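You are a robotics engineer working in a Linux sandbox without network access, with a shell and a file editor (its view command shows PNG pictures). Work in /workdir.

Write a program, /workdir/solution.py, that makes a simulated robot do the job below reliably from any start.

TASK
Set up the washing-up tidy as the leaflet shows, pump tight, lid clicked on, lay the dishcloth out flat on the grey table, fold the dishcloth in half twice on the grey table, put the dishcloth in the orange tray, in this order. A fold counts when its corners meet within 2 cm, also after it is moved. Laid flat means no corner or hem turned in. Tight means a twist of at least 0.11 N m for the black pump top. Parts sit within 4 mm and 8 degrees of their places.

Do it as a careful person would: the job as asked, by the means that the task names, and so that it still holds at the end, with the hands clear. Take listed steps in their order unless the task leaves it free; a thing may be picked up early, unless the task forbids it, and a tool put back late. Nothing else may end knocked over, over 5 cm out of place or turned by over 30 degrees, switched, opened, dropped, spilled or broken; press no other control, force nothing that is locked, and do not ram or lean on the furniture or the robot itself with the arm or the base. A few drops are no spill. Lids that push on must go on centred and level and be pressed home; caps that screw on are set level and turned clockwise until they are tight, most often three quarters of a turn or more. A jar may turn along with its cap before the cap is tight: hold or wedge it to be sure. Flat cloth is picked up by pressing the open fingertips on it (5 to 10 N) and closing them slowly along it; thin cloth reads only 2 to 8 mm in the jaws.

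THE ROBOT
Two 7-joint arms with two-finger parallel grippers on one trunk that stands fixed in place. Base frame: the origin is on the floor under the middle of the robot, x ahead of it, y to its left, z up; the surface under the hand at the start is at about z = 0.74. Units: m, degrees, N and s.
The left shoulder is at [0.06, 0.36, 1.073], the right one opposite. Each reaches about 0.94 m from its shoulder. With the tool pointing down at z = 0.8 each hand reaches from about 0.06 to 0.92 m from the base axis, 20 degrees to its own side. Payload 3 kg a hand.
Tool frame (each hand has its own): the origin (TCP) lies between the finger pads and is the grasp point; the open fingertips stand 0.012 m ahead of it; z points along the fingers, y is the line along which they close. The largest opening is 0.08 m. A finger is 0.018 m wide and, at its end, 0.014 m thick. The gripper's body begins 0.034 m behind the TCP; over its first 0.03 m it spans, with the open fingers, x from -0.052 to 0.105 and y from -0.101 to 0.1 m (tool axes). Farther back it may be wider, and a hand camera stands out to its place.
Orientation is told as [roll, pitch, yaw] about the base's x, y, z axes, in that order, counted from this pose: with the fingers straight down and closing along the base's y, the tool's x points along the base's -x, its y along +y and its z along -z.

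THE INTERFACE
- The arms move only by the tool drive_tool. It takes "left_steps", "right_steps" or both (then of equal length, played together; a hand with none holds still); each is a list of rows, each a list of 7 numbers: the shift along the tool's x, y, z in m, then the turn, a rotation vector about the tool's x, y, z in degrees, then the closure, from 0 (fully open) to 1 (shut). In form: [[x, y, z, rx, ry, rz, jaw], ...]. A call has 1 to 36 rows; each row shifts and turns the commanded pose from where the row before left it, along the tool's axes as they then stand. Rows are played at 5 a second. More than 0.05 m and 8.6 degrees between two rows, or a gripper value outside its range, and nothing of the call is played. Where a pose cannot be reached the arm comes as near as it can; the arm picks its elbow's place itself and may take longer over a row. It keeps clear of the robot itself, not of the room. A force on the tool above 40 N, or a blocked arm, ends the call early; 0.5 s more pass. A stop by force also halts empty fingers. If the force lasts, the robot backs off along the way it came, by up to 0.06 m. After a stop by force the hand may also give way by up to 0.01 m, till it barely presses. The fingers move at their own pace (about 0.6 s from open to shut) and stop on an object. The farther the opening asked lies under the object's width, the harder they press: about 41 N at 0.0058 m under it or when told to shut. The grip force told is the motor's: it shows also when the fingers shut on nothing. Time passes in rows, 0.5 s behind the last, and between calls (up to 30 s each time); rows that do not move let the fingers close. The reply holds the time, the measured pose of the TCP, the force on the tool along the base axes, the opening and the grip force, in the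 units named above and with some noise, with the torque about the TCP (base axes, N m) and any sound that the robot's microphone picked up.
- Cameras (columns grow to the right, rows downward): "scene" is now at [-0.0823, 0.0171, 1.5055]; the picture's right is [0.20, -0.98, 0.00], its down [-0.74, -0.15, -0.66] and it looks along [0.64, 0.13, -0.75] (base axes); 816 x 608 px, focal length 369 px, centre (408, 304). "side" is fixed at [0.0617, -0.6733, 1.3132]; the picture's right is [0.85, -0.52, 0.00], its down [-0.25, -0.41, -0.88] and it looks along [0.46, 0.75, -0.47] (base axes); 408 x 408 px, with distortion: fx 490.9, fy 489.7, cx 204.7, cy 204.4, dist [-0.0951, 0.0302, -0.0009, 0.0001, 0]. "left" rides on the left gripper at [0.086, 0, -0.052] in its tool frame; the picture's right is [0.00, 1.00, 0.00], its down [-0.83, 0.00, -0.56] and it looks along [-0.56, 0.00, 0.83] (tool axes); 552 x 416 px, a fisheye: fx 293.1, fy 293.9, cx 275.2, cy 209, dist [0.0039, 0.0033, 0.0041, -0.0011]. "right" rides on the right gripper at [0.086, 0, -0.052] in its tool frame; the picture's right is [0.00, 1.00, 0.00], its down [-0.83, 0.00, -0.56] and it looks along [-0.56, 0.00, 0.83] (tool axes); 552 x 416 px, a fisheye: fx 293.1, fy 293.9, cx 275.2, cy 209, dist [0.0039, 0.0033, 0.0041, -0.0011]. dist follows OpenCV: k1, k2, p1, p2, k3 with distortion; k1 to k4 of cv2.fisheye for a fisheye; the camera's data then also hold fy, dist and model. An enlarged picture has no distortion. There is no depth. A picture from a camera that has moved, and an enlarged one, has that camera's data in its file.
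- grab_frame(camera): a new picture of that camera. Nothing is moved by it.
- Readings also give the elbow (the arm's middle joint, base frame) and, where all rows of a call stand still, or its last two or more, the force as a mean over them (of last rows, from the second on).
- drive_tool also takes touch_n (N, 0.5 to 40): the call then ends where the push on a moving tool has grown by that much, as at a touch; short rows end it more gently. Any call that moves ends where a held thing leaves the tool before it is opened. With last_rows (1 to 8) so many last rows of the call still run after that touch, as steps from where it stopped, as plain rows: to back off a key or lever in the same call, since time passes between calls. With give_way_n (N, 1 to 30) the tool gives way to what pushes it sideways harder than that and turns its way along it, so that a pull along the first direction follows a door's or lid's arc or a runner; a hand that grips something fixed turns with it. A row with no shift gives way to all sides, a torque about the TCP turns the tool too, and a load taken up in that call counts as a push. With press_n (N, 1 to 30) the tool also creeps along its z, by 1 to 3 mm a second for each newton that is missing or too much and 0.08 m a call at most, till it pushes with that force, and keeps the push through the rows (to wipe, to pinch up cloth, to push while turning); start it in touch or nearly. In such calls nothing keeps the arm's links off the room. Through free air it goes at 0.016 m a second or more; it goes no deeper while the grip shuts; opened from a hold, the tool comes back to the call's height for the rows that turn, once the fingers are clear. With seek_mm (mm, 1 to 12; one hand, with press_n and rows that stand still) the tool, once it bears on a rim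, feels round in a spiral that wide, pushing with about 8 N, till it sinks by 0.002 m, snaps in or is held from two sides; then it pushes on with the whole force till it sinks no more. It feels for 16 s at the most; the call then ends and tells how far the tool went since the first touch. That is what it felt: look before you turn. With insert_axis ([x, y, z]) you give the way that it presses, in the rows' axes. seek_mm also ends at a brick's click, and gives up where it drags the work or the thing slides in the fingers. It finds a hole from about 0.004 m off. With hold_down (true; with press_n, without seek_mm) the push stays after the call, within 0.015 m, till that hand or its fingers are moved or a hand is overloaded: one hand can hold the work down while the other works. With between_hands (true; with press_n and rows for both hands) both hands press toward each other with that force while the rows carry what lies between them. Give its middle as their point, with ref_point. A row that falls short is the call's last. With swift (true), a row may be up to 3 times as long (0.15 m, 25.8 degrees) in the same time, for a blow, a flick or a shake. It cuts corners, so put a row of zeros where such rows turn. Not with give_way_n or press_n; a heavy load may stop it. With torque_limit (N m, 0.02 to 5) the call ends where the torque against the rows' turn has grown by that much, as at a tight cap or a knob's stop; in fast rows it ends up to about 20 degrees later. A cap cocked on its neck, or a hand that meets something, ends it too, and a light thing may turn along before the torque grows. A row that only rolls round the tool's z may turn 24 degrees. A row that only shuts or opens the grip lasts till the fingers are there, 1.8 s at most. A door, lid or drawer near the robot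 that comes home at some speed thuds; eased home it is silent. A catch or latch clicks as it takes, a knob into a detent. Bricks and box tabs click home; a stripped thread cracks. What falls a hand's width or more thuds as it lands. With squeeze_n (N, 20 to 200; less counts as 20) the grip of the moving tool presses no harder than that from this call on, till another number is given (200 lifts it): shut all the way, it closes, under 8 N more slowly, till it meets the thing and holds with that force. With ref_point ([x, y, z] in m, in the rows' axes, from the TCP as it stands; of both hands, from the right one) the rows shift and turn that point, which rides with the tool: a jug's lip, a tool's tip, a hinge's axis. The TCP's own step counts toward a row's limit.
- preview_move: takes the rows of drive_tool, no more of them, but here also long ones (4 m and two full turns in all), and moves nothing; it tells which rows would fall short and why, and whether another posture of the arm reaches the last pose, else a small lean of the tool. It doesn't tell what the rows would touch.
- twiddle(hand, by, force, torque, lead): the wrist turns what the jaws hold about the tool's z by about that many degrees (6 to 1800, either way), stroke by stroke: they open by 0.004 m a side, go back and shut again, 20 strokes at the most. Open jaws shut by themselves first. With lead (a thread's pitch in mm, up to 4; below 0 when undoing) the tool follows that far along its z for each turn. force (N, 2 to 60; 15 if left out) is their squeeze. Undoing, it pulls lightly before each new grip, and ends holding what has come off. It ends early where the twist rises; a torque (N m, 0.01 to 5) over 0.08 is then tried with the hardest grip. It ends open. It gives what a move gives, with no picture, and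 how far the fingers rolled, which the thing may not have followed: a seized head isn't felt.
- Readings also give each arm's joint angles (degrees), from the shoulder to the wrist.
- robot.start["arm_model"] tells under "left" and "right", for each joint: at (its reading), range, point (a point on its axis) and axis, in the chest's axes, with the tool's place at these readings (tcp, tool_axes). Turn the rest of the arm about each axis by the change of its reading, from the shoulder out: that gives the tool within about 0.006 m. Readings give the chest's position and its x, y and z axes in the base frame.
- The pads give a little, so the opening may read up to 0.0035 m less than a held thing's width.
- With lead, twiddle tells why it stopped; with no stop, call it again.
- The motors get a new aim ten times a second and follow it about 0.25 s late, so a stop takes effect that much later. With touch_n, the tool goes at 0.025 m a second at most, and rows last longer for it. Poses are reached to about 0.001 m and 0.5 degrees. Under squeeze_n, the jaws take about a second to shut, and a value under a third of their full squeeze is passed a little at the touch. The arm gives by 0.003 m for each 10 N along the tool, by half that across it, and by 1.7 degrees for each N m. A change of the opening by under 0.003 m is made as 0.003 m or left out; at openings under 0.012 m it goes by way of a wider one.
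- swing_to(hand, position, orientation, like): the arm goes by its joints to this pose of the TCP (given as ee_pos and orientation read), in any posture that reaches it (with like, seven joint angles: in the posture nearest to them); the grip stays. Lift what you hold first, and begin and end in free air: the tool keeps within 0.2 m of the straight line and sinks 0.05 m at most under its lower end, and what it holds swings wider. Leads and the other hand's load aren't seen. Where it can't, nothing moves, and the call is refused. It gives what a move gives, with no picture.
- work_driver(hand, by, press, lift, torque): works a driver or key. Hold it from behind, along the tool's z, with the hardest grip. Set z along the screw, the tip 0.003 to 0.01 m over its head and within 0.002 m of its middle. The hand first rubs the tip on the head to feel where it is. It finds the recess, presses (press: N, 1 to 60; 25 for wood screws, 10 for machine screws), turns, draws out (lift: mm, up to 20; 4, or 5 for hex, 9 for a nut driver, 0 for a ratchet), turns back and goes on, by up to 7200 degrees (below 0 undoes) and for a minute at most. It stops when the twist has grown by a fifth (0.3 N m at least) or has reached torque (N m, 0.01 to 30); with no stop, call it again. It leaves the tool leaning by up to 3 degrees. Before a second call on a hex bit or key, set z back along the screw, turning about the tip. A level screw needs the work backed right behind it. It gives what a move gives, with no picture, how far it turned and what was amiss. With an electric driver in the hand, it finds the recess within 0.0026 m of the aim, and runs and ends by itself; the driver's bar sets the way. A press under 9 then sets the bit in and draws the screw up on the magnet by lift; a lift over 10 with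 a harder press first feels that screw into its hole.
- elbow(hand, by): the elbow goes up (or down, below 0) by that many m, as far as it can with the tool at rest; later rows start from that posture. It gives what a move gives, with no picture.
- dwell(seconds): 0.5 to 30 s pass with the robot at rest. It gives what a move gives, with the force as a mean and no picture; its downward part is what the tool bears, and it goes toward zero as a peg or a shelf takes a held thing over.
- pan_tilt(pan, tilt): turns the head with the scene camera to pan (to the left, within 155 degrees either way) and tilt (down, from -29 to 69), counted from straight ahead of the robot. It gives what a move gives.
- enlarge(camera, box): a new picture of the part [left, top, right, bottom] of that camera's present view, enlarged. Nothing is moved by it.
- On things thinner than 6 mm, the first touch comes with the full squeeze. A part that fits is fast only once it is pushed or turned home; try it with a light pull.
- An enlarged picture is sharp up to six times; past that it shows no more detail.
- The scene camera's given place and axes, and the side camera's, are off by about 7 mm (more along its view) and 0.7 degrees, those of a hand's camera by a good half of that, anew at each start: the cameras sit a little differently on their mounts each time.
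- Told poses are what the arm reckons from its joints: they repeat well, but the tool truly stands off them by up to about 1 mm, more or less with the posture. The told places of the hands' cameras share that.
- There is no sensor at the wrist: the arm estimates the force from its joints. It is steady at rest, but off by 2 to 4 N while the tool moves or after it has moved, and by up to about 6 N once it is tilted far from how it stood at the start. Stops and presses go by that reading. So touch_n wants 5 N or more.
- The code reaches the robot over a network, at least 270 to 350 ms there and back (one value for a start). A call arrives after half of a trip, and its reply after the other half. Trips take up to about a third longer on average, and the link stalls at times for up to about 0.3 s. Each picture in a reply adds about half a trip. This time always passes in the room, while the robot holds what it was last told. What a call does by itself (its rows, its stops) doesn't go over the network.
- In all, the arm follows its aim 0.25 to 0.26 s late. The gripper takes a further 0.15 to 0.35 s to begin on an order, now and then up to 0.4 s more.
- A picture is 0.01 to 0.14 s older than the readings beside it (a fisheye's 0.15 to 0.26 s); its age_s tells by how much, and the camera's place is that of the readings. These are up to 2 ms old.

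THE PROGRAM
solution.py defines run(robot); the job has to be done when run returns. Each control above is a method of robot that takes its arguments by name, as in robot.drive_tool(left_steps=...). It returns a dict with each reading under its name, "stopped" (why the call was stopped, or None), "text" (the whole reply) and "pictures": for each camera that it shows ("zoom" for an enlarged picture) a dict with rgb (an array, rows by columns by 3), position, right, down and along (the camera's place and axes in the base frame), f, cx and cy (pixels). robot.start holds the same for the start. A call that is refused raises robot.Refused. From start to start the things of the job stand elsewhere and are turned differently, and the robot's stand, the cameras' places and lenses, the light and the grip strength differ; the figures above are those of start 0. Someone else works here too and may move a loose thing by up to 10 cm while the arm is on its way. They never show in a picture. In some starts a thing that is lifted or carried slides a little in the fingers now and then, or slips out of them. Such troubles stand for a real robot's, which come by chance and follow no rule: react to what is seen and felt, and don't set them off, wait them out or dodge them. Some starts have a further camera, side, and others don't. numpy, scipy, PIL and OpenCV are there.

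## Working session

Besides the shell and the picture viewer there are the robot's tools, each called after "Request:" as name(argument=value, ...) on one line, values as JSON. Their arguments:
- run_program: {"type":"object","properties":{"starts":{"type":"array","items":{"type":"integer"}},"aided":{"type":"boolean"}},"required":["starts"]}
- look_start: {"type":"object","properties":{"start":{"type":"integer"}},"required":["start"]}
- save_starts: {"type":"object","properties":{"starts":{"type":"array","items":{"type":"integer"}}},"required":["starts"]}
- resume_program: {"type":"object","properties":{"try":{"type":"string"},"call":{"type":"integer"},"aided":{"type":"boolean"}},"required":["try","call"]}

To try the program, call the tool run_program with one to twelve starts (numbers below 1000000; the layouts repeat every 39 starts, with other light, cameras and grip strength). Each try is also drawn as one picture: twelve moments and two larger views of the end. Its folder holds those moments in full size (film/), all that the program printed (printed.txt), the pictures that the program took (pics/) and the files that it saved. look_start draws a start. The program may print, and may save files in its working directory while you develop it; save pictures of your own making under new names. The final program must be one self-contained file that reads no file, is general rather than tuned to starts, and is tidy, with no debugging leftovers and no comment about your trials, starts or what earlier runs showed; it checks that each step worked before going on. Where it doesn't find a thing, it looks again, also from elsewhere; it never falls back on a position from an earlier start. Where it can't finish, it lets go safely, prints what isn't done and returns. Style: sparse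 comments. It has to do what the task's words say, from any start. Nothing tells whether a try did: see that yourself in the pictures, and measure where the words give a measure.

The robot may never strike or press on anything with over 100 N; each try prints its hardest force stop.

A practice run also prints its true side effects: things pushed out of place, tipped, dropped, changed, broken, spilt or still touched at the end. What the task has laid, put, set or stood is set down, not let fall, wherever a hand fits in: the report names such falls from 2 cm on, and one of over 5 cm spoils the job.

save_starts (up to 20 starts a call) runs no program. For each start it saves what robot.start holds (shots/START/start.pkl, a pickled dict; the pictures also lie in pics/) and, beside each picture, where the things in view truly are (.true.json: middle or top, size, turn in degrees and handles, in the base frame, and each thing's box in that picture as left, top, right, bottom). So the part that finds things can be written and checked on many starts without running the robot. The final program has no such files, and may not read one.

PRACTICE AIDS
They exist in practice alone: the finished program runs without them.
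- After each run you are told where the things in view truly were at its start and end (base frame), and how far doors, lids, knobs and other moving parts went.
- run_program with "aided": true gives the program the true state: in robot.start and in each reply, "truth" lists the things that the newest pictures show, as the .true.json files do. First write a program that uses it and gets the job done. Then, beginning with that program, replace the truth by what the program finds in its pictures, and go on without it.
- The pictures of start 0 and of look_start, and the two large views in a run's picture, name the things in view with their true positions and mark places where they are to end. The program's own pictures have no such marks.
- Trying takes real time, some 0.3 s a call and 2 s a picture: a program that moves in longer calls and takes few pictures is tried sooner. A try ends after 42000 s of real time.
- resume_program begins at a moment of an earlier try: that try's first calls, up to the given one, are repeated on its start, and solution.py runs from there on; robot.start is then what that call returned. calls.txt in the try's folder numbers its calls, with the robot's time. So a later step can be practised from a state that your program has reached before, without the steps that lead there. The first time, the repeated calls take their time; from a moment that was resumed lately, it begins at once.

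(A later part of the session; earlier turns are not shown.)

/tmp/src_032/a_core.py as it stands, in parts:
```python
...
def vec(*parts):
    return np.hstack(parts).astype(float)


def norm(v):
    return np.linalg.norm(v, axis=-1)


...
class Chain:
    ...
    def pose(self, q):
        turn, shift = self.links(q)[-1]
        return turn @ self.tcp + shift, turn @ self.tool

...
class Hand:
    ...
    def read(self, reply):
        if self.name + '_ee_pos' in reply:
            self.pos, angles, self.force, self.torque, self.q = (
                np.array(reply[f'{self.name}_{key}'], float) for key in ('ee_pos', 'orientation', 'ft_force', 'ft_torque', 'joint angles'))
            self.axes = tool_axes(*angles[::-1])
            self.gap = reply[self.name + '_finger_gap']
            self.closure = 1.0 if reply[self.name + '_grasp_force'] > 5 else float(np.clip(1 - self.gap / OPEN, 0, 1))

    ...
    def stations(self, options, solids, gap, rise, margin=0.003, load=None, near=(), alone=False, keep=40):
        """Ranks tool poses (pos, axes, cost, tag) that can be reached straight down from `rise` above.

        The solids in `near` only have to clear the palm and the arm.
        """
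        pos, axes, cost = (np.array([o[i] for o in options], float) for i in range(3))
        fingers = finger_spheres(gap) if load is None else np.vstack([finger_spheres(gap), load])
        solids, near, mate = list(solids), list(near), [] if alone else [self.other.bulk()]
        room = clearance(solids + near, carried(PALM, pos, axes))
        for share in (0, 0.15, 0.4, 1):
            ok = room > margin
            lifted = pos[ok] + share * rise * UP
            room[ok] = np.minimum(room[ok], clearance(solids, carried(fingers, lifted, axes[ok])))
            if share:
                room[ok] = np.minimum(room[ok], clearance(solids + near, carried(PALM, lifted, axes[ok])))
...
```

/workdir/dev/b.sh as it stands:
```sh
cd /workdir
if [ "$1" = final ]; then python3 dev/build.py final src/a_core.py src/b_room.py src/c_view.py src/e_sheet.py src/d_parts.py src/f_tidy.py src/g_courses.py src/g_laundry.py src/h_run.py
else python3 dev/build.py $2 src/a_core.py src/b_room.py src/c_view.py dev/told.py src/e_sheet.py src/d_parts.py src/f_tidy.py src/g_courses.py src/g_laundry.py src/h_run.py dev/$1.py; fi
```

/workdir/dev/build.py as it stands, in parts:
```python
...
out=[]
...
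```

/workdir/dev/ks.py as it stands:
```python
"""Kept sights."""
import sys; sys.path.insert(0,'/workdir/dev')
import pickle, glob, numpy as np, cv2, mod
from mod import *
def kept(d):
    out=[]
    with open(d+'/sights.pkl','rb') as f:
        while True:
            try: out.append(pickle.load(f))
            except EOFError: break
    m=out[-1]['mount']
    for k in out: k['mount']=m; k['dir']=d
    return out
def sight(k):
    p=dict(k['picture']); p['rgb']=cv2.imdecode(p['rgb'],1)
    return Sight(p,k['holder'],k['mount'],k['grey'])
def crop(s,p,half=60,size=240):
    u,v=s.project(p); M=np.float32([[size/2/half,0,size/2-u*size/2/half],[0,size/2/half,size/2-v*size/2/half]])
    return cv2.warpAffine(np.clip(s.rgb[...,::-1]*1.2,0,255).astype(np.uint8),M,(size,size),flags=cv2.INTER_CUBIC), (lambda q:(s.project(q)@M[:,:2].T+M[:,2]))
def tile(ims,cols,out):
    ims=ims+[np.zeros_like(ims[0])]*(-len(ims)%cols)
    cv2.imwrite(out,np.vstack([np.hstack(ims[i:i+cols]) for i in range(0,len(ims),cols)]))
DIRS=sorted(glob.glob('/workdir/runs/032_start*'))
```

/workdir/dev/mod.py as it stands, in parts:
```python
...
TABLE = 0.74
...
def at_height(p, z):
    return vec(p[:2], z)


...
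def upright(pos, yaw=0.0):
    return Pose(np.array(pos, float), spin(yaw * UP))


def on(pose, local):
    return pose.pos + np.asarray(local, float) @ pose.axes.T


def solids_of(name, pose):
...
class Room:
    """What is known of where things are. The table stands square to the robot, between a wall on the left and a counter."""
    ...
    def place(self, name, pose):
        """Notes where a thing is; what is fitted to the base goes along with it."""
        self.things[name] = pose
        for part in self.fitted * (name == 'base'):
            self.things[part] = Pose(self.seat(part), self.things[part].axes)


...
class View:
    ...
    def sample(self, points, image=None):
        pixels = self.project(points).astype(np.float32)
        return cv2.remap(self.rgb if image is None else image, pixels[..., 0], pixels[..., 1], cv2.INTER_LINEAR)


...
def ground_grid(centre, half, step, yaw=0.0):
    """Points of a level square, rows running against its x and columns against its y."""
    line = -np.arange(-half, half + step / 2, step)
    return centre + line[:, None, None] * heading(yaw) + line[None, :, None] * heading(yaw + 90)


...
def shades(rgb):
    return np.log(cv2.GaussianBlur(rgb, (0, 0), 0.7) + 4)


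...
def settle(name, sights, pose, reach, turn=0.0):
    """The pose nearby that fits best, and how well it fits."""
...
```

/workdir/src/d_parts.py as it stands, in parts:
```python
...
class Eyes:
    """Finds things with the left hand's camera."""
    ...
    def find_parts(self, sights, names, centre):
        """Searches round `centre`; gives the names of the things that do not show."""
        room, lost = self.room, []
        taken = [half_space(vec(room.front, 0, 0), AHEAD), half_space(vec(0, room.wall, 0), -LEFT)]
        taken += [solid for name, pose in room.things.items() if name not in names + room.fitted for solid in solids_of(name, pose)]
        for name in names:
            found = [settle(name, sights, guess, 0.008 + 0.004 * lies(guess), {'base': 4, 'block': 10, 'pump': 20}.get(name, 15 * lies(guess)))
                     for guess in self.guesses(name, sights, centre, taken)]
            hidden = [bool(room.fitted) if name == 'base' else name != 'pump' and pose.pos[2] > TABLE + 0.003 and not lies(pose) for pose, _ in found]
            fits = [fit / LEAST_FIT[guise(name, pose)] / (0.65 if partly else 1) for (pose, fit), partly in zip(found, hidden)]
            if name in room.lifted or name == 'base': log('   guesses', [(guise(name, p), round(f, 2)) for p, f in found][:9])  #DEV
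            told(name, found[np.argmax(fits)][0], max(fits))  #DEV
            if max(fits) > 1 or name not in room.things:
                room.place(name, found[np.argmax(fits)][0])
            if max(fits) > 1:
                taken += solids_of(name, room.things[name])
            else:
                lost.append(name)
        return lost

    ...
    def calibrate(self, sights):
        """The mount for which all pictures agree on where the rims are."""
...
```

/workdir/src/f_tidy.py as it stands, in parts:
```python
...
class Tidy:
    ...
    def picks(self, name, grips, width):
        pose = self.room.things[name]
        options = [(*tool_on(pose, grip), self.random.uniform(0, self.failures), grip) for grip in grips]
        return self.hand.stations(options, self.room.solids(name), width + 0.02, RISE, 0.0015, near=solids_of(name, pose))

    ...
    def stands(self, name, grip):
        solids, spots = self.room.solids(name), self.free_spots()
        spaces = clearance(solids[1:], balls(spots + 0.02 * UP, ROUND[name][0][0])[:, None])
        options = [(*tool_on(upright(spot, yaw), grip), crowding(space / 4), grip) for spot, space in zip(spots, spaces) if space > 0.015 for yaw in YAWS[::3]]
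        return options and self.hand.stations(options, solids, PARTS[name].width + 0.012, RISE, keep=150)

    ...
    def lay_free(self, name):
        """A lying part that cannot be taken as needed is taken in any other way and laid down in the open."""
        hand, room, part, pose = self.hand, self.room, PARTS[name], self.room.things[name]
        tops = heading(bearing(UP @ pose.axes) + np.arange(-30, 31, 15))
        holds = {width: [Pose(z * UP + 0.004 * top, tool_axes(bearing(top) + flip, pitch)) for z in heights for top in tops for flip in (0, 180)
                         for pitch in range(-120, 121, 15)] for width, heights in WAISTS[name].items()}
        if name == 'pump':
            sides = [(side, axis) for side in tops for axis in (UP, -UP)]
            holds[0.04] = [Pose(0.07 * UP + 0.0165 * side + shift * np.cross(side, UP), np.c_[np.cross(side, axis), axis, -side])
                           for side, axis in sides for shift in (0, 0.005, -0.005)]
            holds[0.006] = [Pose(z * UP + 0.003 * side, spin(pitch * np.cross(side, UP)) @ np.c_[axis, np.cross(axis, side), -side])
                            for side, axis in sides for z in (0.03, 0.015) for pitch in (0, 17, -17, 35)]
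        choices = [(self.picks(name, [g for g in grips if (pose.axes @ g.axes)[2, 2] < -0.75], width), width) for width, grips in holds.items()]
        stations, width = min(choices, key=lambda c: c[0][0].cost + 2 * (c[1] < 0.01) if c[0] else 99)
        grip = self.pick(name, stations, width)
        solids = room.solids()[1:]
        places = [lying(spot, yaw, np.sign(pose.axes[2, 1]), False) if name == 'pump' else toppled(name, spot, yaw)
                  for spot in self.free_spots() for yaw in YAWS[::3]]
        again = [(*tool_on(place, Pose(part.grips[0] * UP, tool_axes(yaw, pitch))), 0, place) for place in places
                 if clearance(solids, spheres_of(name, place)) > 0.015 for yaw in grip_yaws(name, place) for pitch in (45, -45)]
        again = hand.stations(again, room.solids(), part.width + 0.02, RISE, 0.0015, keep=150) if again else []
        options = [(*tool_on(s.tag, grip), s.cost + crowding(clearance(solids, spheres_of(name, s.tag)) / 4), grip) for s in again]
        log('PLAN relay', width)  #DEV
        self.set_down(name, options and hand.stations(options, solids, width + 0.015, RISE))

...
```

Request:
run_program(starts=[2028,2029,2030,2031,2032,2033,2034,2035,2036,2037,2038,2040], aided=true)

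```text
start 2028: the program ran to its end; ended at 177 s after 85 calls; force stops 0; side effects: none; picture: runs/033_start2028/film.png
truly, at the start (base frame, m): tidy base middle [0.737, 0.398, 0.751], turned 91.0 degrees; brown soap bottle middle [0.527, 0.503, 0.789], turned 24.0 degrees; brush dish middle [0.478, 0.295, 0.754], turned 95.0 degrees; steel tin middle [0.61, 0.525, 0.777], turned -11.0 degrees; round pot brush middle [0.485, 0.383, 0.772], turned 107.0 degrees; black pump top middle [0.606, 0.327, 0.754], turned -64.0 degrees; wooden tin lid middle [0.639, 0.242, 0.748], turned -25.0 degrees; dishcloth middle [0.654, 0.066, 0.756], its own corners [[0.624, 0.073, 0.741], [0.607, 0.003, 0.748], [0.685, -0.021, 0.741], [0.691, 0.191, 0.741]], 28% lying open; grey table top [0.748, 0.14, 0.74], turned -90.0 degrees; tray top [0.556, -0.181, 0.744], turned -96.0 degrees; pump block middle [0.589, 0.422, 0.768], turned -72.0 degrees; orange tray middle [0.556, -0.181, 0.751], turned -96.0 degrees
truly, at the end (base frame, m): tidy base middle [0.737, 0.398, 0.751], turned 91.0 degrees; brown soap bottle middle [0.55, 0.472, 0.765], turned 157.0 degrees; brush dish middle [0.478, 0.295, 0.754], turned 95.0 degrees; steel tin middle [0.637, 0.508, 0.762], turned -147.0 degrees; round pot brush middle [0.455, 0.367, 0.763], turned -56.0 degrees; black pump top middle [0.606, 0.327, 0.754], turned -64.0 degrees; wooden tin lid middle [0.639, 0.242, 0.748], turned -25.0 degrees; dishcloth middle [0.654, 0.066, 0.756], its own corners [[0.624, 0.073, 0.741], [0.607, 0.003, 0.748], [0.685, -0.021, 0.741], [0.691, 0.191, 0.741]], 28% lying open; grey table top [0.748, 0.14, 0.74], turned -90.0 degrees; tray top [0.556, -0.181, 0.744], turned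 -96.0 degrees; pump block middle [0.59, 0.421, 0.768], turned -71.0 degrees

start 2029: the program ran to its end; ended at 190 s after 87 calls; force stops 0; side effects: none; picture: runs/033_start2029/film.png
truly, at the start (base frame, m): tidy base middle [0.639, 0.334, 0.751], turned -78.0 degrees; brown soap bottle middle [0.508, 0.442, 0.789], turned -70.0 degrees; brush dish middle [0.359, 0.332, 0.754], turned -24.0 degrees; steel tin middle [0.584, 0.497, 0.777], turned -160.0 degrees; round pot brush middle [0.335, 0.472, 0.772], turned 103.0 degrees; black pump top middle [0.469, 0.185, 0.754], turned 125.0 degrees; wooden tin lid middle [0.37, 0.124, 0.748], turned 59.0 degrees; dishcloth middle [0.548, 0.036, 0.758], its own corners [[0.511, 0.053, 0.741], [0.495, -0.03, 0.761], [0.538, -0.049, 0.741], [0.661, 0.138, 0.741]], 30% lying open; grey table top [0.648, 0.09, 0.74], turned -90.0 degrees; tray top [0.573, -0.156, 0.744], turned -101.0 degrees; orange tray middle [0.573, -0.156, 0.751], turned -101.0 degrees; pump block middle [0.507, 0.358, 0.768], turned -121.0 degrees
truly, at the end (base frame, m): tidy base middle [0.639, 0.334, 0.751], turned -78.0 degrees; brown soap bottle middle [0.468, 0.338, 0.765], turned -164.0 degrees; brush dish middle [0.359, 0.332, 0.754], turned -24.0 degrees; steel tin middle [0.591, 0.485, 0.762], turned 22.0 degrees; round pot brush middle [0.433, 0.48, 0.763], turned 31.0 degrees; black pump top middle [0.469, 0.185, 0.754], turned 125.0 degrees; wooden tin lid middle [0.37, 0.124, 0.748], turned 59.0 degrees; dishcloth middle [0.548, 0.036, 0.758], its own corners [[0.511, 0.053, 0.741], [0.495, -0.03, 0.761], [0.538, -0.049, 0.741], [0.661, 0.138, 0.741]], 30% lying open; grey table top [0.648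, 0.09, 0.74], turned -90.0 degrees; tray top [0.573, -0.156, 0.744], turned -101.0 degrees; pump block middle [0.524, 0.356, 0.768], turned -110.0 degrees; drip stand insert middle [0.774, -0.635, 0.937], turned -90.0 degrees; drip stand middle [0.779, -0.635, 0.926], turned -90.0 degrees

start 2030: the program ran to its end; ended at 169 s after 84 calls; force stops 0; side effects: none; picture: runs/033_start2030/film.png
truly, at the start (base frame, m): tidy base middle [0.664, 0.339, 0.751], turned -96.0 degrees; brown soap bottle middle [0.444, 0.458, 0.789], turned 160.0 degrees; brush dish middle [0.369, 0.359, 0.754], turned -142.0 degrees; steel tin middle [0.556, 0.473, 0.777], turned -24.0 degrees; round pot brush middle [0.386, 0.167, 0.772], turned -106.0 degrees; black pump top middle [0.487, 0.263, 0.754], turned -42.0 degrees; wooden tin lid middle [0.337, 0.253, 0.748], turned -122.0 degrees; dishcloth middle [0.565, 0.037, 0.757], its own corners [[0.536, 0.033, 0.741], [0.512, -0.031, 0.762], [0.579, -0.066, 0.741], [0.676, 0.149, 0.741]], 35% lying open; grey table top [0.648, 0.09, 0.74], turned -90.0 degrees; tray top [0.625, -0.176, 0.744], turned -104.0 degrees; pump block middle [0.536, 0.373, 0.768], turned -77.0 degrees; orange tray middle [0.625, -0.176, 0.751], turned -104.0 degrees
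truly, at the end (base frame, m): tidy base middle [0.664, 0.339, 0.751], turned -96.0 degrees; brown soap bottle middle [0.433, 0.471, 0.765], turned 138.0 degrees; brush dish middle [0.369, 0.359, 0.754], turned -142.0 degrees; steel tin middle [0.588, 0.492, 0.762], turned -168.0 degrees; round pot brush middle [0.5, 0.166, 0.763], turned -36.0 degrees; black pump top middle [0.487, 0.263, 0.754], turned -42.0 degrees; wooden tin lid middle [0.337, 0.253, 0.748], turned -122.0 degrees; dishcloth middle [0.565, 0.037, 0.757], its own corners [[0.536, 0.033, 0.741], [0.512, -0.031, 0.762], [0.579, -0.066, 0.741], [0.676, 0.149, 0.741]], 35% lying open; grey table top [0.648, 0.09, 0.74], turned -90.0 degrees; tray top [0.625, -0.176, 0.744], turned -104.0 degrees; pump block middle [0.536, 0.373, 0.768], turned -77.0 degrees; drip stand insert middle [0.774, -0.635, 0.937], turned -90.0 degrees; drip stand middle [0.779, -0.635, 0.926], turned -90.0 degrees

start 2031: the program ran to its end; ended at 196 s after 94 calls; force stops 0; side effects: none; picture: runs/033_start2031/film.png
truly, at the start (base frame, m): tidy base middle [0.598, 0.44, 0.751], turned -4.0 degrees; brown soap bottle middle [0.401, 0.389, 0.789], turned -25.0 degrees; brush dish middle [0.36, 0.129, 0.754], turned 49.0 degrees; steel tin middle [0.612, 0.201, 0.777], turned -81.0 degrees; round pot brush middle [0.424, 0.495, 0.772], turned -159.0 degrees; black pump top middle [0.602, 0.292, 0.754], turned -131.0 degrees; wooden tin lid middle [0.448, 0.202, 0.748], turned 20.0 degrees; dishcloth middle [0.54, 0.022, 0.759], its own corners [[0.514, 0.025, 0.741], [0.48, -0.049, 0.75], [0.543, -0.064, 0.743], [0.619, 0.145, 0.741]], 29% lying open; grey table top [0.648, 0.09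, 0.74], turned -90.0 degrees; tray top [0.506, -0.174, 0.744], turned -80.0 degrees; pump block middle [0.511, 0.35, 0.768], turned -91.0 degrees; orange tray middle [0.506, -0.174, 0.751], turned -80.0 degrees
truly, at the end (base frame, m): tidy base middle [0.598, 0.44, 0.751], turned -4.0 degrees; brown soap bottle middle [0.363, 0.303, 0.765], turned 0.0 degrees; brush dish middle [0.36, 0.129, 0.754], turned 49.0 degrees; steel tin middle [0.574, 0.206, 0.762], turned 110.0 degrees; round pot brush middle [0.393, 0.474, 0.763], turned -34.0 degrees; black pump top middle [0.602, 0.292, 0.754], turned -131.0 degrees; wooden tin lid middle [0.448, 0.202, 0.748], turned 20.0 degrees; dishcloth middle [0.54, 0.022, 0.759], its own corners [[0.514, 0.025, 0.741], [0.48, -0.049, 0.75], [0.543, -0.064, 0.743], [0.619, 0.145, 0.741]], 29% lying open; grey table top [0.648, 0.09, 0.74], turned -90.0 degrees; tray top [0.506, -0.174, 0.744], turned -80.0 degrees; pump block middle [0.511, 0.35, 0.768], turned -91.0 degrees; tidy leaflet middle [0.84, 0.24, 0.873], turned -90.0 degrees; orange tray middle [0.506, -0.174, 0.751], turned -80.0 degrees; drip stand insert middle [0.774, -0.635, 0.937], turned -90.0 degrees; drip stand middle [0.779, -0.635, 0.926], turned -90.0 degrees

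start 2032: the program ran to its end; ended at 183 s after 90 calls; force stops 0; side effects: none; picture: runs/033_start2032/film.png
truly, at the start (base frame, m): tidy base middle [0.759, 0.449, 0.751], turned 121.0 degrees; brown soap bottle middle [0.608, 0.539, 0.789], turned -74.0 degrees; brush dish middle [0.462, 0.564, 0.754], turned -55.0 degrees; steel tin middle [0.585, 0.318, 0.777], turned -85.0 degrees; round pot brush middle [0.532, 0.446, 0.772], turned -2.0 degrees; black pump top middle [0.434, 0.436, 0.754], turned -164.0 degrees; wooden tin lid middle [0.506, 0.298, 0.748], turned -26.0 degrees; dishcloth middle [0.666, 0.116, 0.757], its own corners [[0.64, 0.136, 0.741], [0.625, 0.034, 0.764], [0.656, 0.018, 0.752], [0.768, 0.213, 0.741]], 30% lying open; grey table top [0.748, 0.19, 0.74], turned -90.0 degrees; tray top [0.574, -0.051, 0.744], turned -97.0 degrees; orange tray middle [0.574, -0.051, 0.751], turned -97.0 degrees; pump block middle [0.624, 0.462, 0.768], turned -72.0 degrees
truly, at the end (base frame, m): tidy base middle [0.759, 0.449, 0.751], turned 121.0 degrees; brown soap bottle middle [0.584, 0.499, 0.765], turned 125.0 degrees; brush dish middle [0.462, 0.564, 0.754], turned -55.0 degrees; steel tin middle [0.624, 0.356, 0.762], turned -90.0 degrees; round pot brush middle [0.517, 0.396, 0.763], turned 173.0 degrees; black pump top middle [0.434, 0.436, 0.754], turned -164.0 degrees; wooden tin lid middle [0.506, 0.298, 0.748], turned -26.0 degrees; dishcloth middle [0.666, 0.116, 0.757], its own corners [[0.64, 0.136, 0.741], [0.625, 0.034, 0.764], [0.656, 0.018, 0.752], [0.768, 0.213, 0.741]], 30% lying open; grey table top [0.748, 0.19, 0.74], turned -90.0 degrees; tray top [0.574, -0.051, 0.744], turned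 -97.0 degrees; pump block middle [0.624, 0.461, 0.768], turned -71.0 degrees; tidy leaflet middle [0.968, 0.363, 0.873], turned -89.0 degrees

start 2033: the program ran to its end; ended at 186 s after 91 calls; force stops 0; side effects: none; picture: runs/033_start2033/film.png
truly, at the start (base frame, m): tidy base middle [0.697, 0.333, 0.751], turned 71.0 degrees; brown soap bottle middle [0.64, 0.515, 0.789], turned -145.0 degrees; brush dish middle [0.395, 0.522, 0.754], turned 77.0 degrees; steel tin middle [0.413, 0.235, 0.777], turned -12.0 degrees; round pot brush middle [0.429, 0.337, 0.772], turned 83.0 degrees; black pump top middle [0.511, 0.507, 0.754], turned 51.0 degrees; wooden tin lid middle [0.572, 0.243, 0.748], turned 114.0 degrees; dishcloth middle [0.655, 0.064, 0.758], its own corners [[0.624, 0.071, 0.741], [0.581, 0.01, 0.746], [0.639, -0.007, 0.75], [0.664, 0.117, 0.759]], 25% lying open; grey table top [0.698, 0.14, 0.74], turned -90.0 degrees; tray top [0.642, -0.127, 0.744], turned -72.0 degrees; orange tray middle [0.642, -0.127, 0.751], turned -72.0 degrees; pump block middle [0.551, 0.363, 0.768], turned -121.0 degrees
truly, at the end (base frame, m): tidy base middle [0.697, 0.333, 0.751], turned 71.0 degrees; brown soap bottle middle [0.596, 0.459, 0.765], turned -143.0 degrees; brush dish middle [0.395, 0.522, 0.754], turned 77.0 degrees; steel tin middle [0.449, 0.303, 0.762], turned -131.0 degrees; round pot brush middle [0.501, 0.342, 0.763], turned 61.0 degrees; black pump top middle [0.509, 0.507, 0.754], turned 53.0 degrees; wooden tin lid middle [0.572, 0.243, 0.748], turned 114.0 degrees; dishcloth middle [0.655, 0.064, 0.758], its own corners [[0.624, 0.071, 0.741], [0.581, 0.01, 0.746], [0.639, -0.007, 0.75],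 [0.664, 0.117, 0.759]], 25% lying open; grey table top [0.698, 0.14, 0.74], turned -90.0 degrees; tray top [0.642, -0.127, 0.744], turned -72.0 degrees; pump block middle [0.551, 0.363, 0.768], turned -121.0 degrees

start 2034: the program ran to its end; ended at 186 s after 90 calls; force stops 0; side effects: none; picture: runs/033_start2034/film.png
truly, at the start (base frame, m): tidy base middle [0.712, 0.293, 0.751], turned 89.0 degrees; brown soap bottle middle [0.718, 0.522, 0.789], turned 74.0 degrees; brush dish middle [0.611, 0.445, 0.754], turned 25.0 degrees; steel tin middle [0.447, 0.201, 0.777], turned -145.0 degrees; round pot brush middle [0.613, 0.197, 0.772], turned -21.0 degrees; black pump top middle [0.418, 0.46, 0.754], turned 96.0 degrees; wooden tin lid middle [0.605, 0.279, 0.748], turned -152.0 degrees; dishcloth middle [0.592, 0.032, 0.759], its own corners [[0.576, 0.046, 0.741], [0.543, -0.019, 0.768], [0.567, -0.038, 0.808], [0.712, 0.113, 0.745]], 21% lying open; grey table top [0.698, 0.09, 0.74], turned -90.0 degrees; tray top [0.551, -0.172, 0.744], turned -82.0 degrees; pump block middle [0.527, 0.359, 0.768], turned -111.0 degrees; orange tray middle [0.551, -0.172, 0.751], turned -82.0 degrees; tidy leaflet middle [0.906, 0.177, 0.873], turned -94.0 degrees
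truly, at the end (base frame, m): tidy base middle [0.712, 0.293, 0.751], turned 89.0 degrees; brown soap bottle middle [0.7, 0.469, 0.765], turned 18.0 degrees; brush dish middle [0.611, 0.445, 0.754], turned 25.0 degrees; steel tin middle [0.462, 0.233, 0.762], turned -149.0 degrees; round pot brush middle [0.631, 0.225, 0.762], turned 73.0 degrees; black pump top middle [0.418, 0.46, 0.754], turned 96.0 degrees; wooden tin lid middle [0.605, 0.279, 0.748], turned -152.0 degrees; dishcloth middle [0.592, 0.032, 0.759], its own corners [[0.576, 0.046, 0.741], [0.543, -0.019, 0.768], [0.567, -0.038, 0.808], [0.712, 0.113, 0.745]], 21% lying open; grey table top [0.698, 0.09, 0.74], turned -90.0 degrees; tray top [0.551, -0.172, 0.744], turned -82.0 degrees; pump block middle [0.527, 0.359, 0.768], turned -111.0 degrees

start 2035: the program ran to its end; ended at 225 s after 107 calls; force stops 0; side effects: none; picture: runs/033_start2035/film.png
truly, at the start (base frame, m): tidy base middle [0.7, 0.364, 0.751], turned -76.0 degrees; brown soap bottle middle [0.577, 0.482, 0.789], turned 6.0 degrees; brush dish middle [0.472, 0.481, 0.754], turned -88.0 degrees; steel tin middle [0.418, 0.559, 0.777], turned -31.0 degrees; round pot brush middle [0.426, 0.353, 0.772], turned -134.0 degrees; black pump top middle [0.541, 0.243, 0.754], turned -145.0 degrees; wooden tin lid middle [0.389, 0.453, 0.748], turned -166.0 degrees; dishcloth middle [0.634, 0.075, 0.758], its own corners [[0.61, 0.084, 0.741], [0.593, 0.035, 0.759], [0.62, -0.008, 0.748], [0.717, 0.128, 0.741]], 26% lying open; grey table top [0.698, 0.14, 0.74], turned -90.0 degrees; tray top [0.586, -0.132, 0.744], turned -70.0 degrees; pump block middle [0.507, 0.405, 0.768], turned -107.0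 degrees; orange tray middle [0.586, -0.132, 0.751], turned -70.0 degrees
truly, at the end (base frame, m): tidy base middle [0.7, 0.364, 0.751], turned -76.0 degrees; brown soap bottle middle [0.561, 0.438, 0.765], turned 68.0 degrees; brush dish middle [0.472, 0.481, 0.754], turned -88.0 degrees; steel tin middle [0.418, 0.558, 0.777], turned -31.0 degrees; round pot brush middle [0.455, 0.297, 0.763], turned -156.0 degrees; black pump top middle [0.541, 0.243, 0.754], turned -145.0 degrees; wooden tin lid middle [0.389, 0.453, 0.748], turned -166.0 degrees; dishcloth middle [0.634, 0.075, 0.758], its own corners [[0.61, 0.084, 0.741], [0.593, 0.035, 0.759], [0.62, -0.008, 0.748], [0.717, 0.128, 0.741]], 26% lying open; grey table top [0.698, 0.14, 0.74], turned -90.0 degrees; tray top [0.586, -0.132, 0.744], turned -70.0 degrees; pump block middle [0.507, 0.405, 0.768], turned -107.0 degrees

start 2036: the program ran to its end; ended at 199 s after 104 calls; force stops 0; side effects: none; picture: runs/033_start2036/film.png
truly, at the start (base frame, m): tidy base middle [0.582, 0.363, 0.751], turned -89.0 degrees; brown soap bottle middle [0.399, 0.317, 0.789], turned -4.0 degrees; brush dish middle [0.425, 0.515, 0.754], turned 67.0 degrees; steel tin middle [0.49, 0.336, 0.777], turned -170.0 degrees; round pot brush middle [0.52, 0.562, 0.772], turned -44.0 degrees; black pump top middle [0.376, 0.184, 0.754], turned -11.0 degrees; wooden tin lid middle [0.335, 0.511, 0.748], turned -103.0 degrees; dishcloth middle [0.504, 0.096, 0.755], its own corners [[0.478, 0.106, 0.741], [0.466, -0.003, 0.741], [0.48, 0.009, 0.744], [0.603, 0.208, 0.741]], 27% lying open; grey table top [0.598, 0.14, 0.74], turned -90.0 degrees; tray top [0.434, -0.174, 0.744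], turned -92.0 degrees; pump block middle [0.481, 0.427, 0.768], turned -70.0 degrees; orange tray middle [0.434, -0.174, 0.751], turned -92.0 degrees; tidy leaflet middle [0.803, 0.337, 0.873], turned -86.0 degrees
truly, at the end (base frame, m): tidy base middle [0.582, 0.363, 0.751], turned -89.0 degrees; brown soap bottle middle [0.35, 0.289, 0.765], turned 18.0 degrees; brush dish middle [0.425, 0.515, 0.754], turned 67.0 degrees; steel tin middle [0.455, 0.274, 0.762], turned -169.0 degrees; round pot brush middle [0.556, 0.524, 0.763], turned -140.0 degrees; black pump top middle [0.376, 0.184, 0.754], turned -11.0 degrees; wooden tin lid middle [0.335, 0.511, 0.748], turned -103.0 degrees; dishcloth middle [0.504, 0.096, 0.755], its own corners [[0.478, 0.106, 0.741], [0.466, -0.003, 0.741], [0.48, 0.009, 0.744], [0.603, 0.208, 0.741]], 27% lying open; grey table top [0.598, 0.14, 0.74], turned -90.0 degrees; tray top [0.434, -0.174, 0.744], turned -92.0 degrees; pump block middle [0.481, 0.427, 0.768], turned -70.0 degrees; drip stand insert middle [0.724, -0.585, 0.937], turned -90.0 degrees; tidy leaflet middle [0.803, 0.337, 0.873], turned -86.0 degrees; drip stand middle [0.729, -0.585, 0.926], turned -90.0 degrees; orange tray middle [0.434, -0.174, 0.751], turned -92.0 degrees

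start 2037: the program crashed; ended at 113 s after 51 calls; force stops 0; side effects: st brush is still touched; picture: runs/033_start2037/film.png
truly, at the start (base frame, m): tidy base middle [0.793, 0.359, 0.751], turned 101.0 degrees; brown soap bottle middle [0.576, 0.506, 0.789], turned 75.0 degrees; brush dish middle [0.509, 0.406, 0.754], turned 81.0 degrees; steel tin middle [0.613, 0.214, 0.777], turned 105.0 degrees; round pot brush middle [0.501, 0.482, 0.772], turned 8.0 degrees; black pump top middle [0.703, 0.486, 0.761], turned 25.0 degrees; wooden tin lid middle [0.539, 0.315, 0.748], turned -16.0 degrees; dishcloth middle [0.678, -0.014, 0.757], its own corners [[0.653, -0.008, 0.741], [0.63, -0.069, 0.749], [0.662, -0.104, 0.741], [0.769, 0.093, 0.751]], 28% lying open; grey table top [0.748, 0.09, 0.74], turned -90.0 degrees; tray top [0.659, -0.225, 0.744], turned -87.0 degrees; orange tray middle [0.659, -0.225, 0.751], turned -87.0 degrees; pump block middle [0.61, 0.397, 0.768], turned -68.0 degrees
truly, at the end (base frame, m): tidy base middle [0.793, 0.359, 0.751], turned 101.0 degrees; brown soap bottle middle [0.576, 0.506, 0.789], turned 75.0 degrees; brush dish middle [0.509, 0.406, 0.754], turned 81.0 degrees; steel tin middle [0.613, 0.214, 0.777], turned 105.0 degrees; round pot brush middle [0.499, 0.482, 0.892], turned 8.0 degrees; black pump top middle [0.703, 0.486, 0.761], turned 25.0 degrees; wooden tin lid middle [0.539, 0.315, 0.748], turned -16.0 degrees; dishcloth middle [0.678, -0.014, 0.757], its own corners [[0.653, -0.008, 0.741], [0.63, -0.069, 0.749], [0.662, -0.104, 0.741], [0.769, 0.093, 0.751]], 28% lying open; grey table top [0.748, 0.09, 0.74], turned -90.0 degrees; tray top [0.659, -0.225, 0.744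], turned -87.0 degrees; pump block middle [0.61, 0.397, 0.768], turned -68.0 degrees
Traceback (most recent call last):
  File "solution.py", line 2190, in run
    yaw = topple(tidy, name, grip, origin, random)
  File "solution.py", line 2167, in topple
    station = hand.swing(hand.stations(options, room.solids(), OPEN, 0.1), room.solids())
                         ~~~~~~~~~~~~~^^^^^^^^^^^^^^^^^^^^^^^^^^^^^^^^^^^
  File "solution.py", line 290, in stations
    room = clearance(solids + near, carried(PALM, pos, axes))
                                    ~~~~~~~^^^^^^^^^^^^^^^^^
  File "solution.py", line 127, in carried
    centres = spheres[:, :3] @ np.swapaxes(axes, -1, -2) + pos[..., None, :]
                               ~~~~~~~~~~~^^^^^^^^^^^^^^
numpy.exceptions.AxisError: axis2: axis -2 is out of bounds for array of dimension 1

start 2038: the program ran to its end; ended at 186 s after 92 calls; force stops 0; side effects: none; picture: runs/033_start2038/film.png
truly, at the start (base frame, m): tidy base middle [0.68, 0.413, 0.751], turned -90.0 degrees; brown soap bottle middle [0.567, 0.46, 0.789], turned 0.0 degrees; brush dish middle [0.511, 0.246, 0.754], turned -95.0 degrees; steel tin middle [0.5, 0.352, 0.777], turned -94.0 degrees; round pot brush middle [0.474, 0.457, 0.772], turned -112.0 degrees; black pump top middle [0.57, 0.336, 0.791], turned -66.0 degrees; wooden tin lid middle [0.333, 0.266, 0.748], turned -1.0 degrees; dishcloth middle [0.57, 0.122, 0.756], its own corners [[0.524, 0.119, 0.741], [0.516, 0.036, 0.773], [0.576, 0.04, 0.741], [0.58, 0.194, 0.751]], 30% lying open; grey table top [0.648, 0.14, 0.74], turned -90.0 degrees; tray top [0.569, -0.138, 0.744], turned -90.0 degrees; pump block middle [0.578, 0.339, 0.768], turned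 -66.0 degrees; orange tray middle [0.569, -0.138, 0.751], turned -90.0 degrees; tidy leaflet middle [0.876, 0.314, 0.873], turned -95.0 degrees
truly, at the end (base frame, m): tidy base middle [0.68, 0.413, 0.751], turned -90.0 degrees; brown soap bottle middle [0.586, 0.495, 0.765], turned -109.0 degrees; brush dish middle [0.511, 0.246, 0.754], turned -95.0 degrees; steel tin middle [0.587, 0.4, 0.762], turned -57.0 degrees; round pot brush middle [0.316, 0.494, 0.763], turned -117.0 degrees; black pump top middle [0.57, 0.336, 0.791], turned -66.0 degrees; wooden tin lid middle [0.333, 0.266, 0.748], turned -1.0 degrees; dishcloth middle [0.57, 0.122, 0.756], its own corners [[0.524, 0.119, 0.741], [0.516, 0.036, 0.773], [0.576, 0.04, 0.741], [0.58, 0.194, 0.751]], 30% lying open; grey table top [0.648, 0.14, 0.74], turned -90.0 degrees; tray top [0.569, -0.138, 0.744], turned -90.0 degrees; pump block middle [0.578, 0.339, 0.768], turned -66.0 degrees; tidy leaflet middle [0.876, 0.314, 0.873], turned -95.0 degrees; drip stand insert middle [0.774, -0.585, 0.937], turned -90.0 degrees; drip stand middle [0.779, -0.585, 0.926], turned -90.0 degrees

start 2040: the program crashed; ended at 57 s after 21 calls; force stops 0; side effects: none; picture: runs/033_start2040/film.png
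truly, at the start (base frame, m): tidy base middle [0.853, 0.324, 0.751], turned -102.0 degrees; brown soap bottle middle [0.731, 0.196, 0.789], turned -6.0 degrees; brush dish middle [0.604, 0.437, 0.754], turned -142.0 degrees; steel tin middle [0.695, 0.278, 0.777], turned 84.0 degrees; round pot brush middle [0.512, 0.339, 0.772], turned 118.0 degrees; black pump top middle [0.479, 0.454, 0.754], turned 133.0 degrees; wooden tin lid middle [0.7, 0.418, 0.748], turned 18.0 degrees; dishcloth middle [0.739, 0.025, 0.761], its own corners [[0.711, 0.038, 0.741], [0.708, -0.05, 0.765], [0.737, -0.059, 0.76], [0.767, 0.116, 0.745]], 20% lying open; grey table top [0.798, 0.09, 0.74], turned -90.0 degrees; tray top [0.66, -0.208, 0.744], turned -94.0 degrees; orange tray middle [0.66, -0.208, 0.751], turned -94.0 degrees; pump block middle [0.561, 0.242, 0.768], turned -108.0 degrees
truly, at the end (base frame, m): tidy base middle [0.853, 0.324, 0.751], turned -102.0 degrees; brown soap bottle middle [0.731, 0.196, 0.789], turned -6.0 degrees; brush dish middle [0.604, 0.437, 0.754], turned -142.0 degrees; steel tin middle [0.695, 0.278, 0.777], turned 84.0 degrees; round pot brush middle [0.512, 0.339, 0.772], turned 118.0 degrees; black pump top middle [0.479, 0.454, 0.754], turned 133.0 degrees; wooden tin lid middle [0.7, 0.418, 0.748], turned 18.0 degrees; dishcloth middle [0.739, 0.025, 0.761], its own corners [[0.711, 0.038, 0.741], [0.708, -0.05, 0.765], [0.737, -0.059, 0.76], [0.767, 0.116, 0.745]], 20% lying open; grey table top [0.798, 0.09, 0.74], turned -90.0 degrees; tray top [0.66, -0.208, 0.744], turned -94.0 degrees; pump block middle [0.561, 0.242, 0.768], turned -108.0 degrees
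Traceback (most recent call last):
  File "solution.py", line 2174, in run
    first = eyes.visit(vec(0.48, 0.3, TABLE), 0.5, yaws=(0, -15, 15)); eyes.find_edges(first); eyes.survey(calibrate=True)
                                                                                               ~~~~~~~~~~~^^^^^^^^^^^^^^^^
  File "solution.py", line 1100, in survey
    raise Trouble('cannot find the ' + ', '.join(lost))
<run_path>.Trouble: cannot find the lid
```

```bash
cd /workdir; grep -E "SEEN (lid|base|brush|block)|mount|edges" runs/033_start2040/log.txt | cut -c1-150; cd dev; cat > z10.py <<'E'
from ks import *
K=kept('/workdir/runs/033_start2040'); ims=[]
for k in K[1:7]:
    s=sight(k); c=np.array(k['truth']['lid']['centre']); g=ground_grid(at_height(c,TABLE+0.017),0.09,0.001)
    ims+=[np.clip(s.sample(g)[...,::-1],0,255).astype(np.uint8),cv2.cvtColor((255*s.sample(g,s.maps['wood'])).astype(np.uint8),cv2.COLOR_GRAY2BGR)]
    print(k['grey'],[round(float(settle('lid',[s],upright(at_height(c,TABLE)),0.01)[1]),2)], np.exp(np.median(s.sample(ground_grid(at_height(c,TABLE+0.017),0.01,0.002),shades(s.rgb)),(0,1))))
tile(ims,6,'/tmp/z8.png')
E
python3 z10.py
```

```text
edges 0.4475 0.5450
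   SEEN base fit 0.92 at [0.8542 0.3313 0.74  ] yaw -102 err [1.2 7.3] true yaw -102 tilt 0 foot 0.740
   SEEN lid fit 0.98 at [0.708  0.4136 0.74  ] yaw 0 err [ 8.  -4.4] true yaw 18 tilt 0 foot 0.740
   SEEN block fit 1.53 at [0.8413 0.3935 0.74  ] yaw 77 err [280.3 151.5] true yaw -108 tilt 0 foot 0.740
   SEEN brush fit 1.25 at [0.7051 0.4119 0.74  ] yaw 0 err [193.1  72.9] true yaw 118 tilt 0 foot 0.740
mount [ 8.7935 -1.05   -4.1166  0.2013  0.2139 -0.0086] rms 0.43 trusted 19.0
   SEEN block fit 1.34 at [0.8338 0.3895 0.74  ] yaw 77 err [272.8 147.5] true yaw -108 tilt 0 foot 0.740
   SEEN brush fit 1.73 at [0.6981 0.4157 0.74  ] yaw 0 err [186.1  76.7] true yaw 118 tilt 0 foot 0.740
   SEEN base fit 1.99 at [0.8531 0.3234 0.74  ] yaw -102 err [ 0.1 -0.6] true yaw -102 tilt 0 foot 0.740
   SEEN lid fit 0.99 at [0.5136 0.3384 0.74  ] yaw 0 err [-186.4  -79.6] true yaw 18 tilt 0 foot 0.740
   SEEN lid fit 0.88 at [0.5103 0.3389 0.74  ] yaw 0 err [-189.7  -79.1] true yaw 18 tilt 0 foot 0.740
[4.8776126 4.8402042 4.790208 ] [1.35] [135.32626 108.83813  77.37781]
[4.8776126 4.8402042 4.790208 ] [1.23] [122.82892  98.91087  69.78649]
[4.8776126 4.8402042 4.790208 ] [1.41] [121.84708  98.51427  70.22254]
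[4.8776126 4.8402042 4.790208 ] [1.35] [131.18948  105.76045   75.016136]
[4.8776126 4.8402042 4.790208 ] [1.12] [107.93457   86.759056  61.188446]
[4.8776126 4.8402042 4.790208 ] [1.35] [119.902885  96.87901   68.31167 ]
```

View /tmp/z8.png

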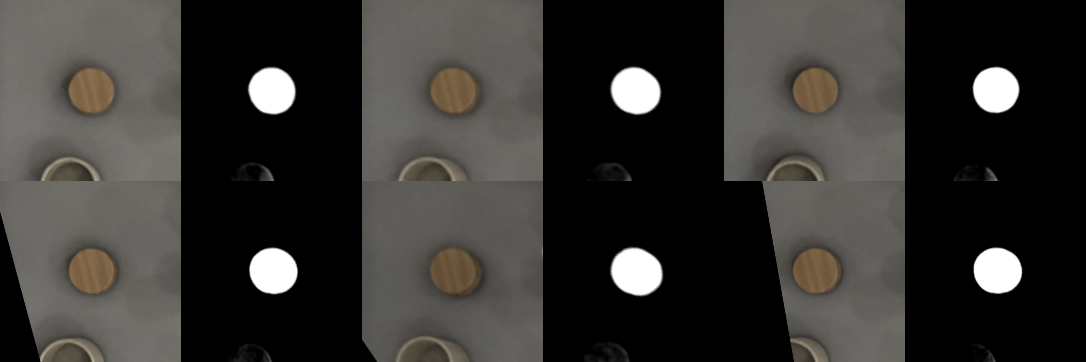

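```bash
cd /workdir; python3 - <<'E'
def rep(a,b):
    global s
    assert s.count(a)==1,(s.count(a),a)
    s=s.replace(a,b)
p='src/d_parts.py'; s=open(p).read()
rep('''            told(name, found[np.argmax(fits)][0], max(fits))  #DEV
            if max(fits) > 1 or name not in room.things:
                room.place(name, found[np.argmax(fits)][0])
            if max(fits) > 1:
                taken += solids_of(name, room.things[name])
            else:
                lost.append(name)
''','''            pose, fit = found[np.argmax(fits)][0], max(fits)
            told(name, pose, fit)  #DEV
            if fit > 1 or name not in room.things:
                room.place(name, pose)
            if fit > 0.8:
                taken += solids_of(name, pose)
            if fit <= 1:
                lost.append(name)
''')
open(p,'w').write(s)
p='src/a_core.py'; s=open(p).read()
rep('''        pos, axes, cost = (np.array([o[i] for o in options], float) for i in range(3))
''','''        if not options:
            return []
        pos, axes, cost = (np.array([o[i] for o in options], float) for i in range(3))
''')
open(p,'w').write(s)
p='src/f_tidy.py'; s=open(p).read()
rep("return options and self.hand.stations(","return self.hand.stations(")
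rep("options and hand.stations(","hand.stations(")
rep("keep=150) if again else []","keep=150)")
open(p,'w').write(s)
E
sh dev/b.sh r_mix mod; cd dev; cat > z11.py <<'E'
"""The opening survey on kept sights."""
from ks import *
import time
mod.log=lambda *a:None
class B: left=None
for d in (DIRS+sorted(glob.glob('/workdir/runs/033_start*')))[int(sys.argv[1])::2]:
    K=kept(d); ks=K[1:4]; room=Room(); room.front,room.wall=K[1]['edges']; centre=vec(room.front+0.23,room.wall-0.25,TABLE)
    for k in ks: k['mount']=np.zeros(6)
    e=Eyes(B,room); S=[sight(k) for k in ks]; out={}; t0=time.time(); names=['base','bottle','dish','tin','lid','block','brush','pump']
    def told(name,pose,fit,guess=None):
        c=np.array(ks[-1]['truth'][name]['centre']); p=on(pose,(0.0085,0,0.045)) if name=='pump' else pose.pos
        out[name]='%s %.2f/%.0f'%(name[:3],fit,1000*norm((p-c)[:2]))
    mod.told=told
    l0=e.find_parts(S,names,centre); e.calibrate(S); lost=e.find_parts(S,names,centre)
    print(d[-4:],l0,lost,' '.join(out.values()),'%.0fs'%(time.time()-t0),flush=True)
E
(python3 z11.py 0 > /tmp/a.txt 2>&1 & python3 z11.py 1 > /tmp/b.txt 2>&1; wait; cat /tmp/a.txt /tmp/b.txt)
```

```text
t156 [] [] bas 2.23/1 bot 1.81/1 dis 2.33/1 tin 2.33/1 lid 2.14/1 blo 2.36/1 bru 1.42/1 pum 2.04/1 22s
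t158 [] [] bas 2.09/1 bot 1.78/1 dis 2.22/1 tin 2.14/1 lid 2.10/2 blo 2.26/1 bru 1.28/2 pum 2.00/2 21s
t161 [] [] bas 1.99/1 bot 1.76/1 dis 2.09/1 tin 1.72/1 lid 1.96/1 blo 2.35/0 bru 1.41/1 pum 1.87/2 21s
t163 [] [] bas 2.12/0 bot 1.84/1 dis 2.28/1 tin 2.26/1 lid 2.18/1 blo 2.43/1 bru 1.44/1 pum 1.94/2 19s
t166 ['dish', 'tin', 'lid', 'brush'] [] bas 2.01/1 bot 1.78/1 dis 2.00/2 tin 1.94/2 lid 1.93/1 blo 1.83/0 bru 1.35/1 pum 1.77/2 20s
t168 [] [] bas 2.10/1 bot 1.80/2 dis 2.07/1 tin 2.29/1 lid 2.20/1 blo 2.15/2 bru 1.33/1 pum 1.78/2 22s
2028 [] [] bas 2.21/1 bot 1.77/0 dis 2.33/1 tin 2.32/1 lid 2.20/1 blo 2.34/1 bru 1.43/0 pum 2.06/1 20s
2030 ['tin', 'brush'] [] bas 2.15/1 bot 1.81/1 dis 2.31/1 tin 2.19/0 lid 2.19/1 blo 2.29/1 bru 1.36/1 pum 2.10/1 20s
2032 ['tin', 'brush'] [] bas 2.13/2 bot 1.85/2 dis 2.27/2 tin 1.93/1 lid 2.08/1 blo 2.42/0 bru 1.46/2 pum 1.99/2 20s
2034 ['bottle', 'dish', 'tin'] [] bas 2.09/0 bot 1.18/2 dis 2.03/1 tin 1.79/1 lid 2.23/1 blo 2.23/0 bru 1.35/1 pum 1.90/1 20s
2036 ['bottle', 'dish', 'tin', 'brush'] [] bas 1.93/0 bot 1.61/1 dis 1.80/0 tin 1.75/1 lid 1.94/0 blo 2.29/0 bru 1.26/1 pum 1.87/2 20s
2038 ['dish', 'tin', 'brush'] [] bas 2.03/1 bot 1.79/1 dis 1.97/2 tin 1.87/2 lid 2.01/1 blo 1.87/1 bru 1.38/1 pum 1.72/1 20s
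t157 [] [] bas 2.23/1 bot 1.87/2 dis 2.33/2 tin 2.30/2 lid 2.00/1 blo 2.41/2 bru 1.29/4 pum 1.93/1 20s
t159 ['tin'] [] bas 1.85/1 bot 1.53/1 dis 1.77/1 tin 1.60/2 lid 1.84/2 blo 2.17/2 bru 1.34/2 pum 1.71/1 21s
t162 ['tin'] [] bas 2.11/1 bot 1.23/1 dis 2.11/0 tin 1.82/0 lid 2.20/0 blo 2.17/0 bru 1.36/1 pum 1.91/1 22s
t164 ['dish', 'tin', 'brush'] [] bas 2.20/1 bot 1.86/1 dis 2.10/2 tin 2.05/1 lid 2.21/2 blo 2.58/1 bru 1.32/0 pum 2.03/2 19s
t167 ['dish', 'lid', 'brush'] [] bas 2.22/1 bot 1.83/1 dis 2.32/1 tin 2.36/1 lid 1.92/1 blo 2.44/1 bru 1.46/1 pum 2.04/1 20s
t170 ['dish', 'tin', 'brush'] [] bas 2.13/2 bot 1.78/1 dis 2.01/2 tin 2.22/1 lid 2.11/1 blo 2.44/1 bru 1.25/0 pum 2.05/1 22s
2029 [] [] bas 2.08/1 bot 1.78/1 dis 2.14/0 tin 2.16/2 lid 1.85/1 blo 2.27/1 bru 1.20/2 pum 1.88/1 21s
2031 ['base', 'dish', 'tin', 'lid', 'brush', 'pump'] [] bas 1.96/0 bot 1.67/1 dis 1.94/1 tin 1.73/1 lid 1.96/0 blo 2.24/0 bru 1.37/0 pum 1.81/1 20s
2033 ['tin'] [] bas 2.10/1 bot 1.83/1 dis 2.27/2 tin 1.79/2 lid 2.05/1 blo 2.41/2 bru 1.43/1 pum 1.96/1 19s
2035 ['dish', 'tin', 'lid', 'brush', 'pump'] [] bas 2.13/1 bot 1.84/2 dis 2.26/1 tin 2.07/2 lid 2.20/2 blo 2.39/2 bru 1.48/2 pum 1.96/1 21s
2037 ['base', 'dish', 'tin', 'lid', 'brush'] [] bas 1.82/0 bot 1.69/1 dis 1.86/2 tin 1.74/1 lid 1.96/1 blo 1.99/1 bru 1.25/2 pum 1.59/1 20s
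2040 ['base', 'dish', 'tin', 'lid', 'brush'] [] bas 2.03/1 bot 1.71/1 dis 2.10/0 tin 2.17/1 lid 2.21/1 blo 2.18/1 bru 1.39/1 pum 1.83/1 20s
```

```bash
cd /workdir; sh dev/b.sh r_mix; tail -12 solution.py; python3 -c "import ast;ast.parse(open('solution.py').read())"; cd dev; python3 p4.py 0 x 2>&1 | tail -5
```

```text
    return grip
Tidy.pick = pick
def run(robot):
    n = start_no(); _LOG['keep'] = 'x'
    _LOG['cap'] = 2200; _LOG['cloth first'] = range(1000, 2000)
    if 2000 <= n < 3000:
        _LOG['topple'] = [['bottle', 'tin'], ['brush', 'tin'], ['bottle', 'brush']][n % 3]; Laundry.work = lambda self: None
    if 1000 <= n < 2000: Tidy.work = lambda self: None
    try: _run(robot)
    except TimeoutError: log('FAILED cap'); print('cap')
    C, op, top = true_cloth()
    print('corners apart %.0f mm, open %.2f' % (1000 * norm(C[:, None] - C).max(), op))
                                                         ~~~~^^^^^^^
  File "/workdir/dev/mod.py", line 1009, in lies
    return pose.axes[2, 2] < 0.7
           ^^^^^^^^^
AttributeError: 'numpy.ndarray' object has no attribute 'axes'
```

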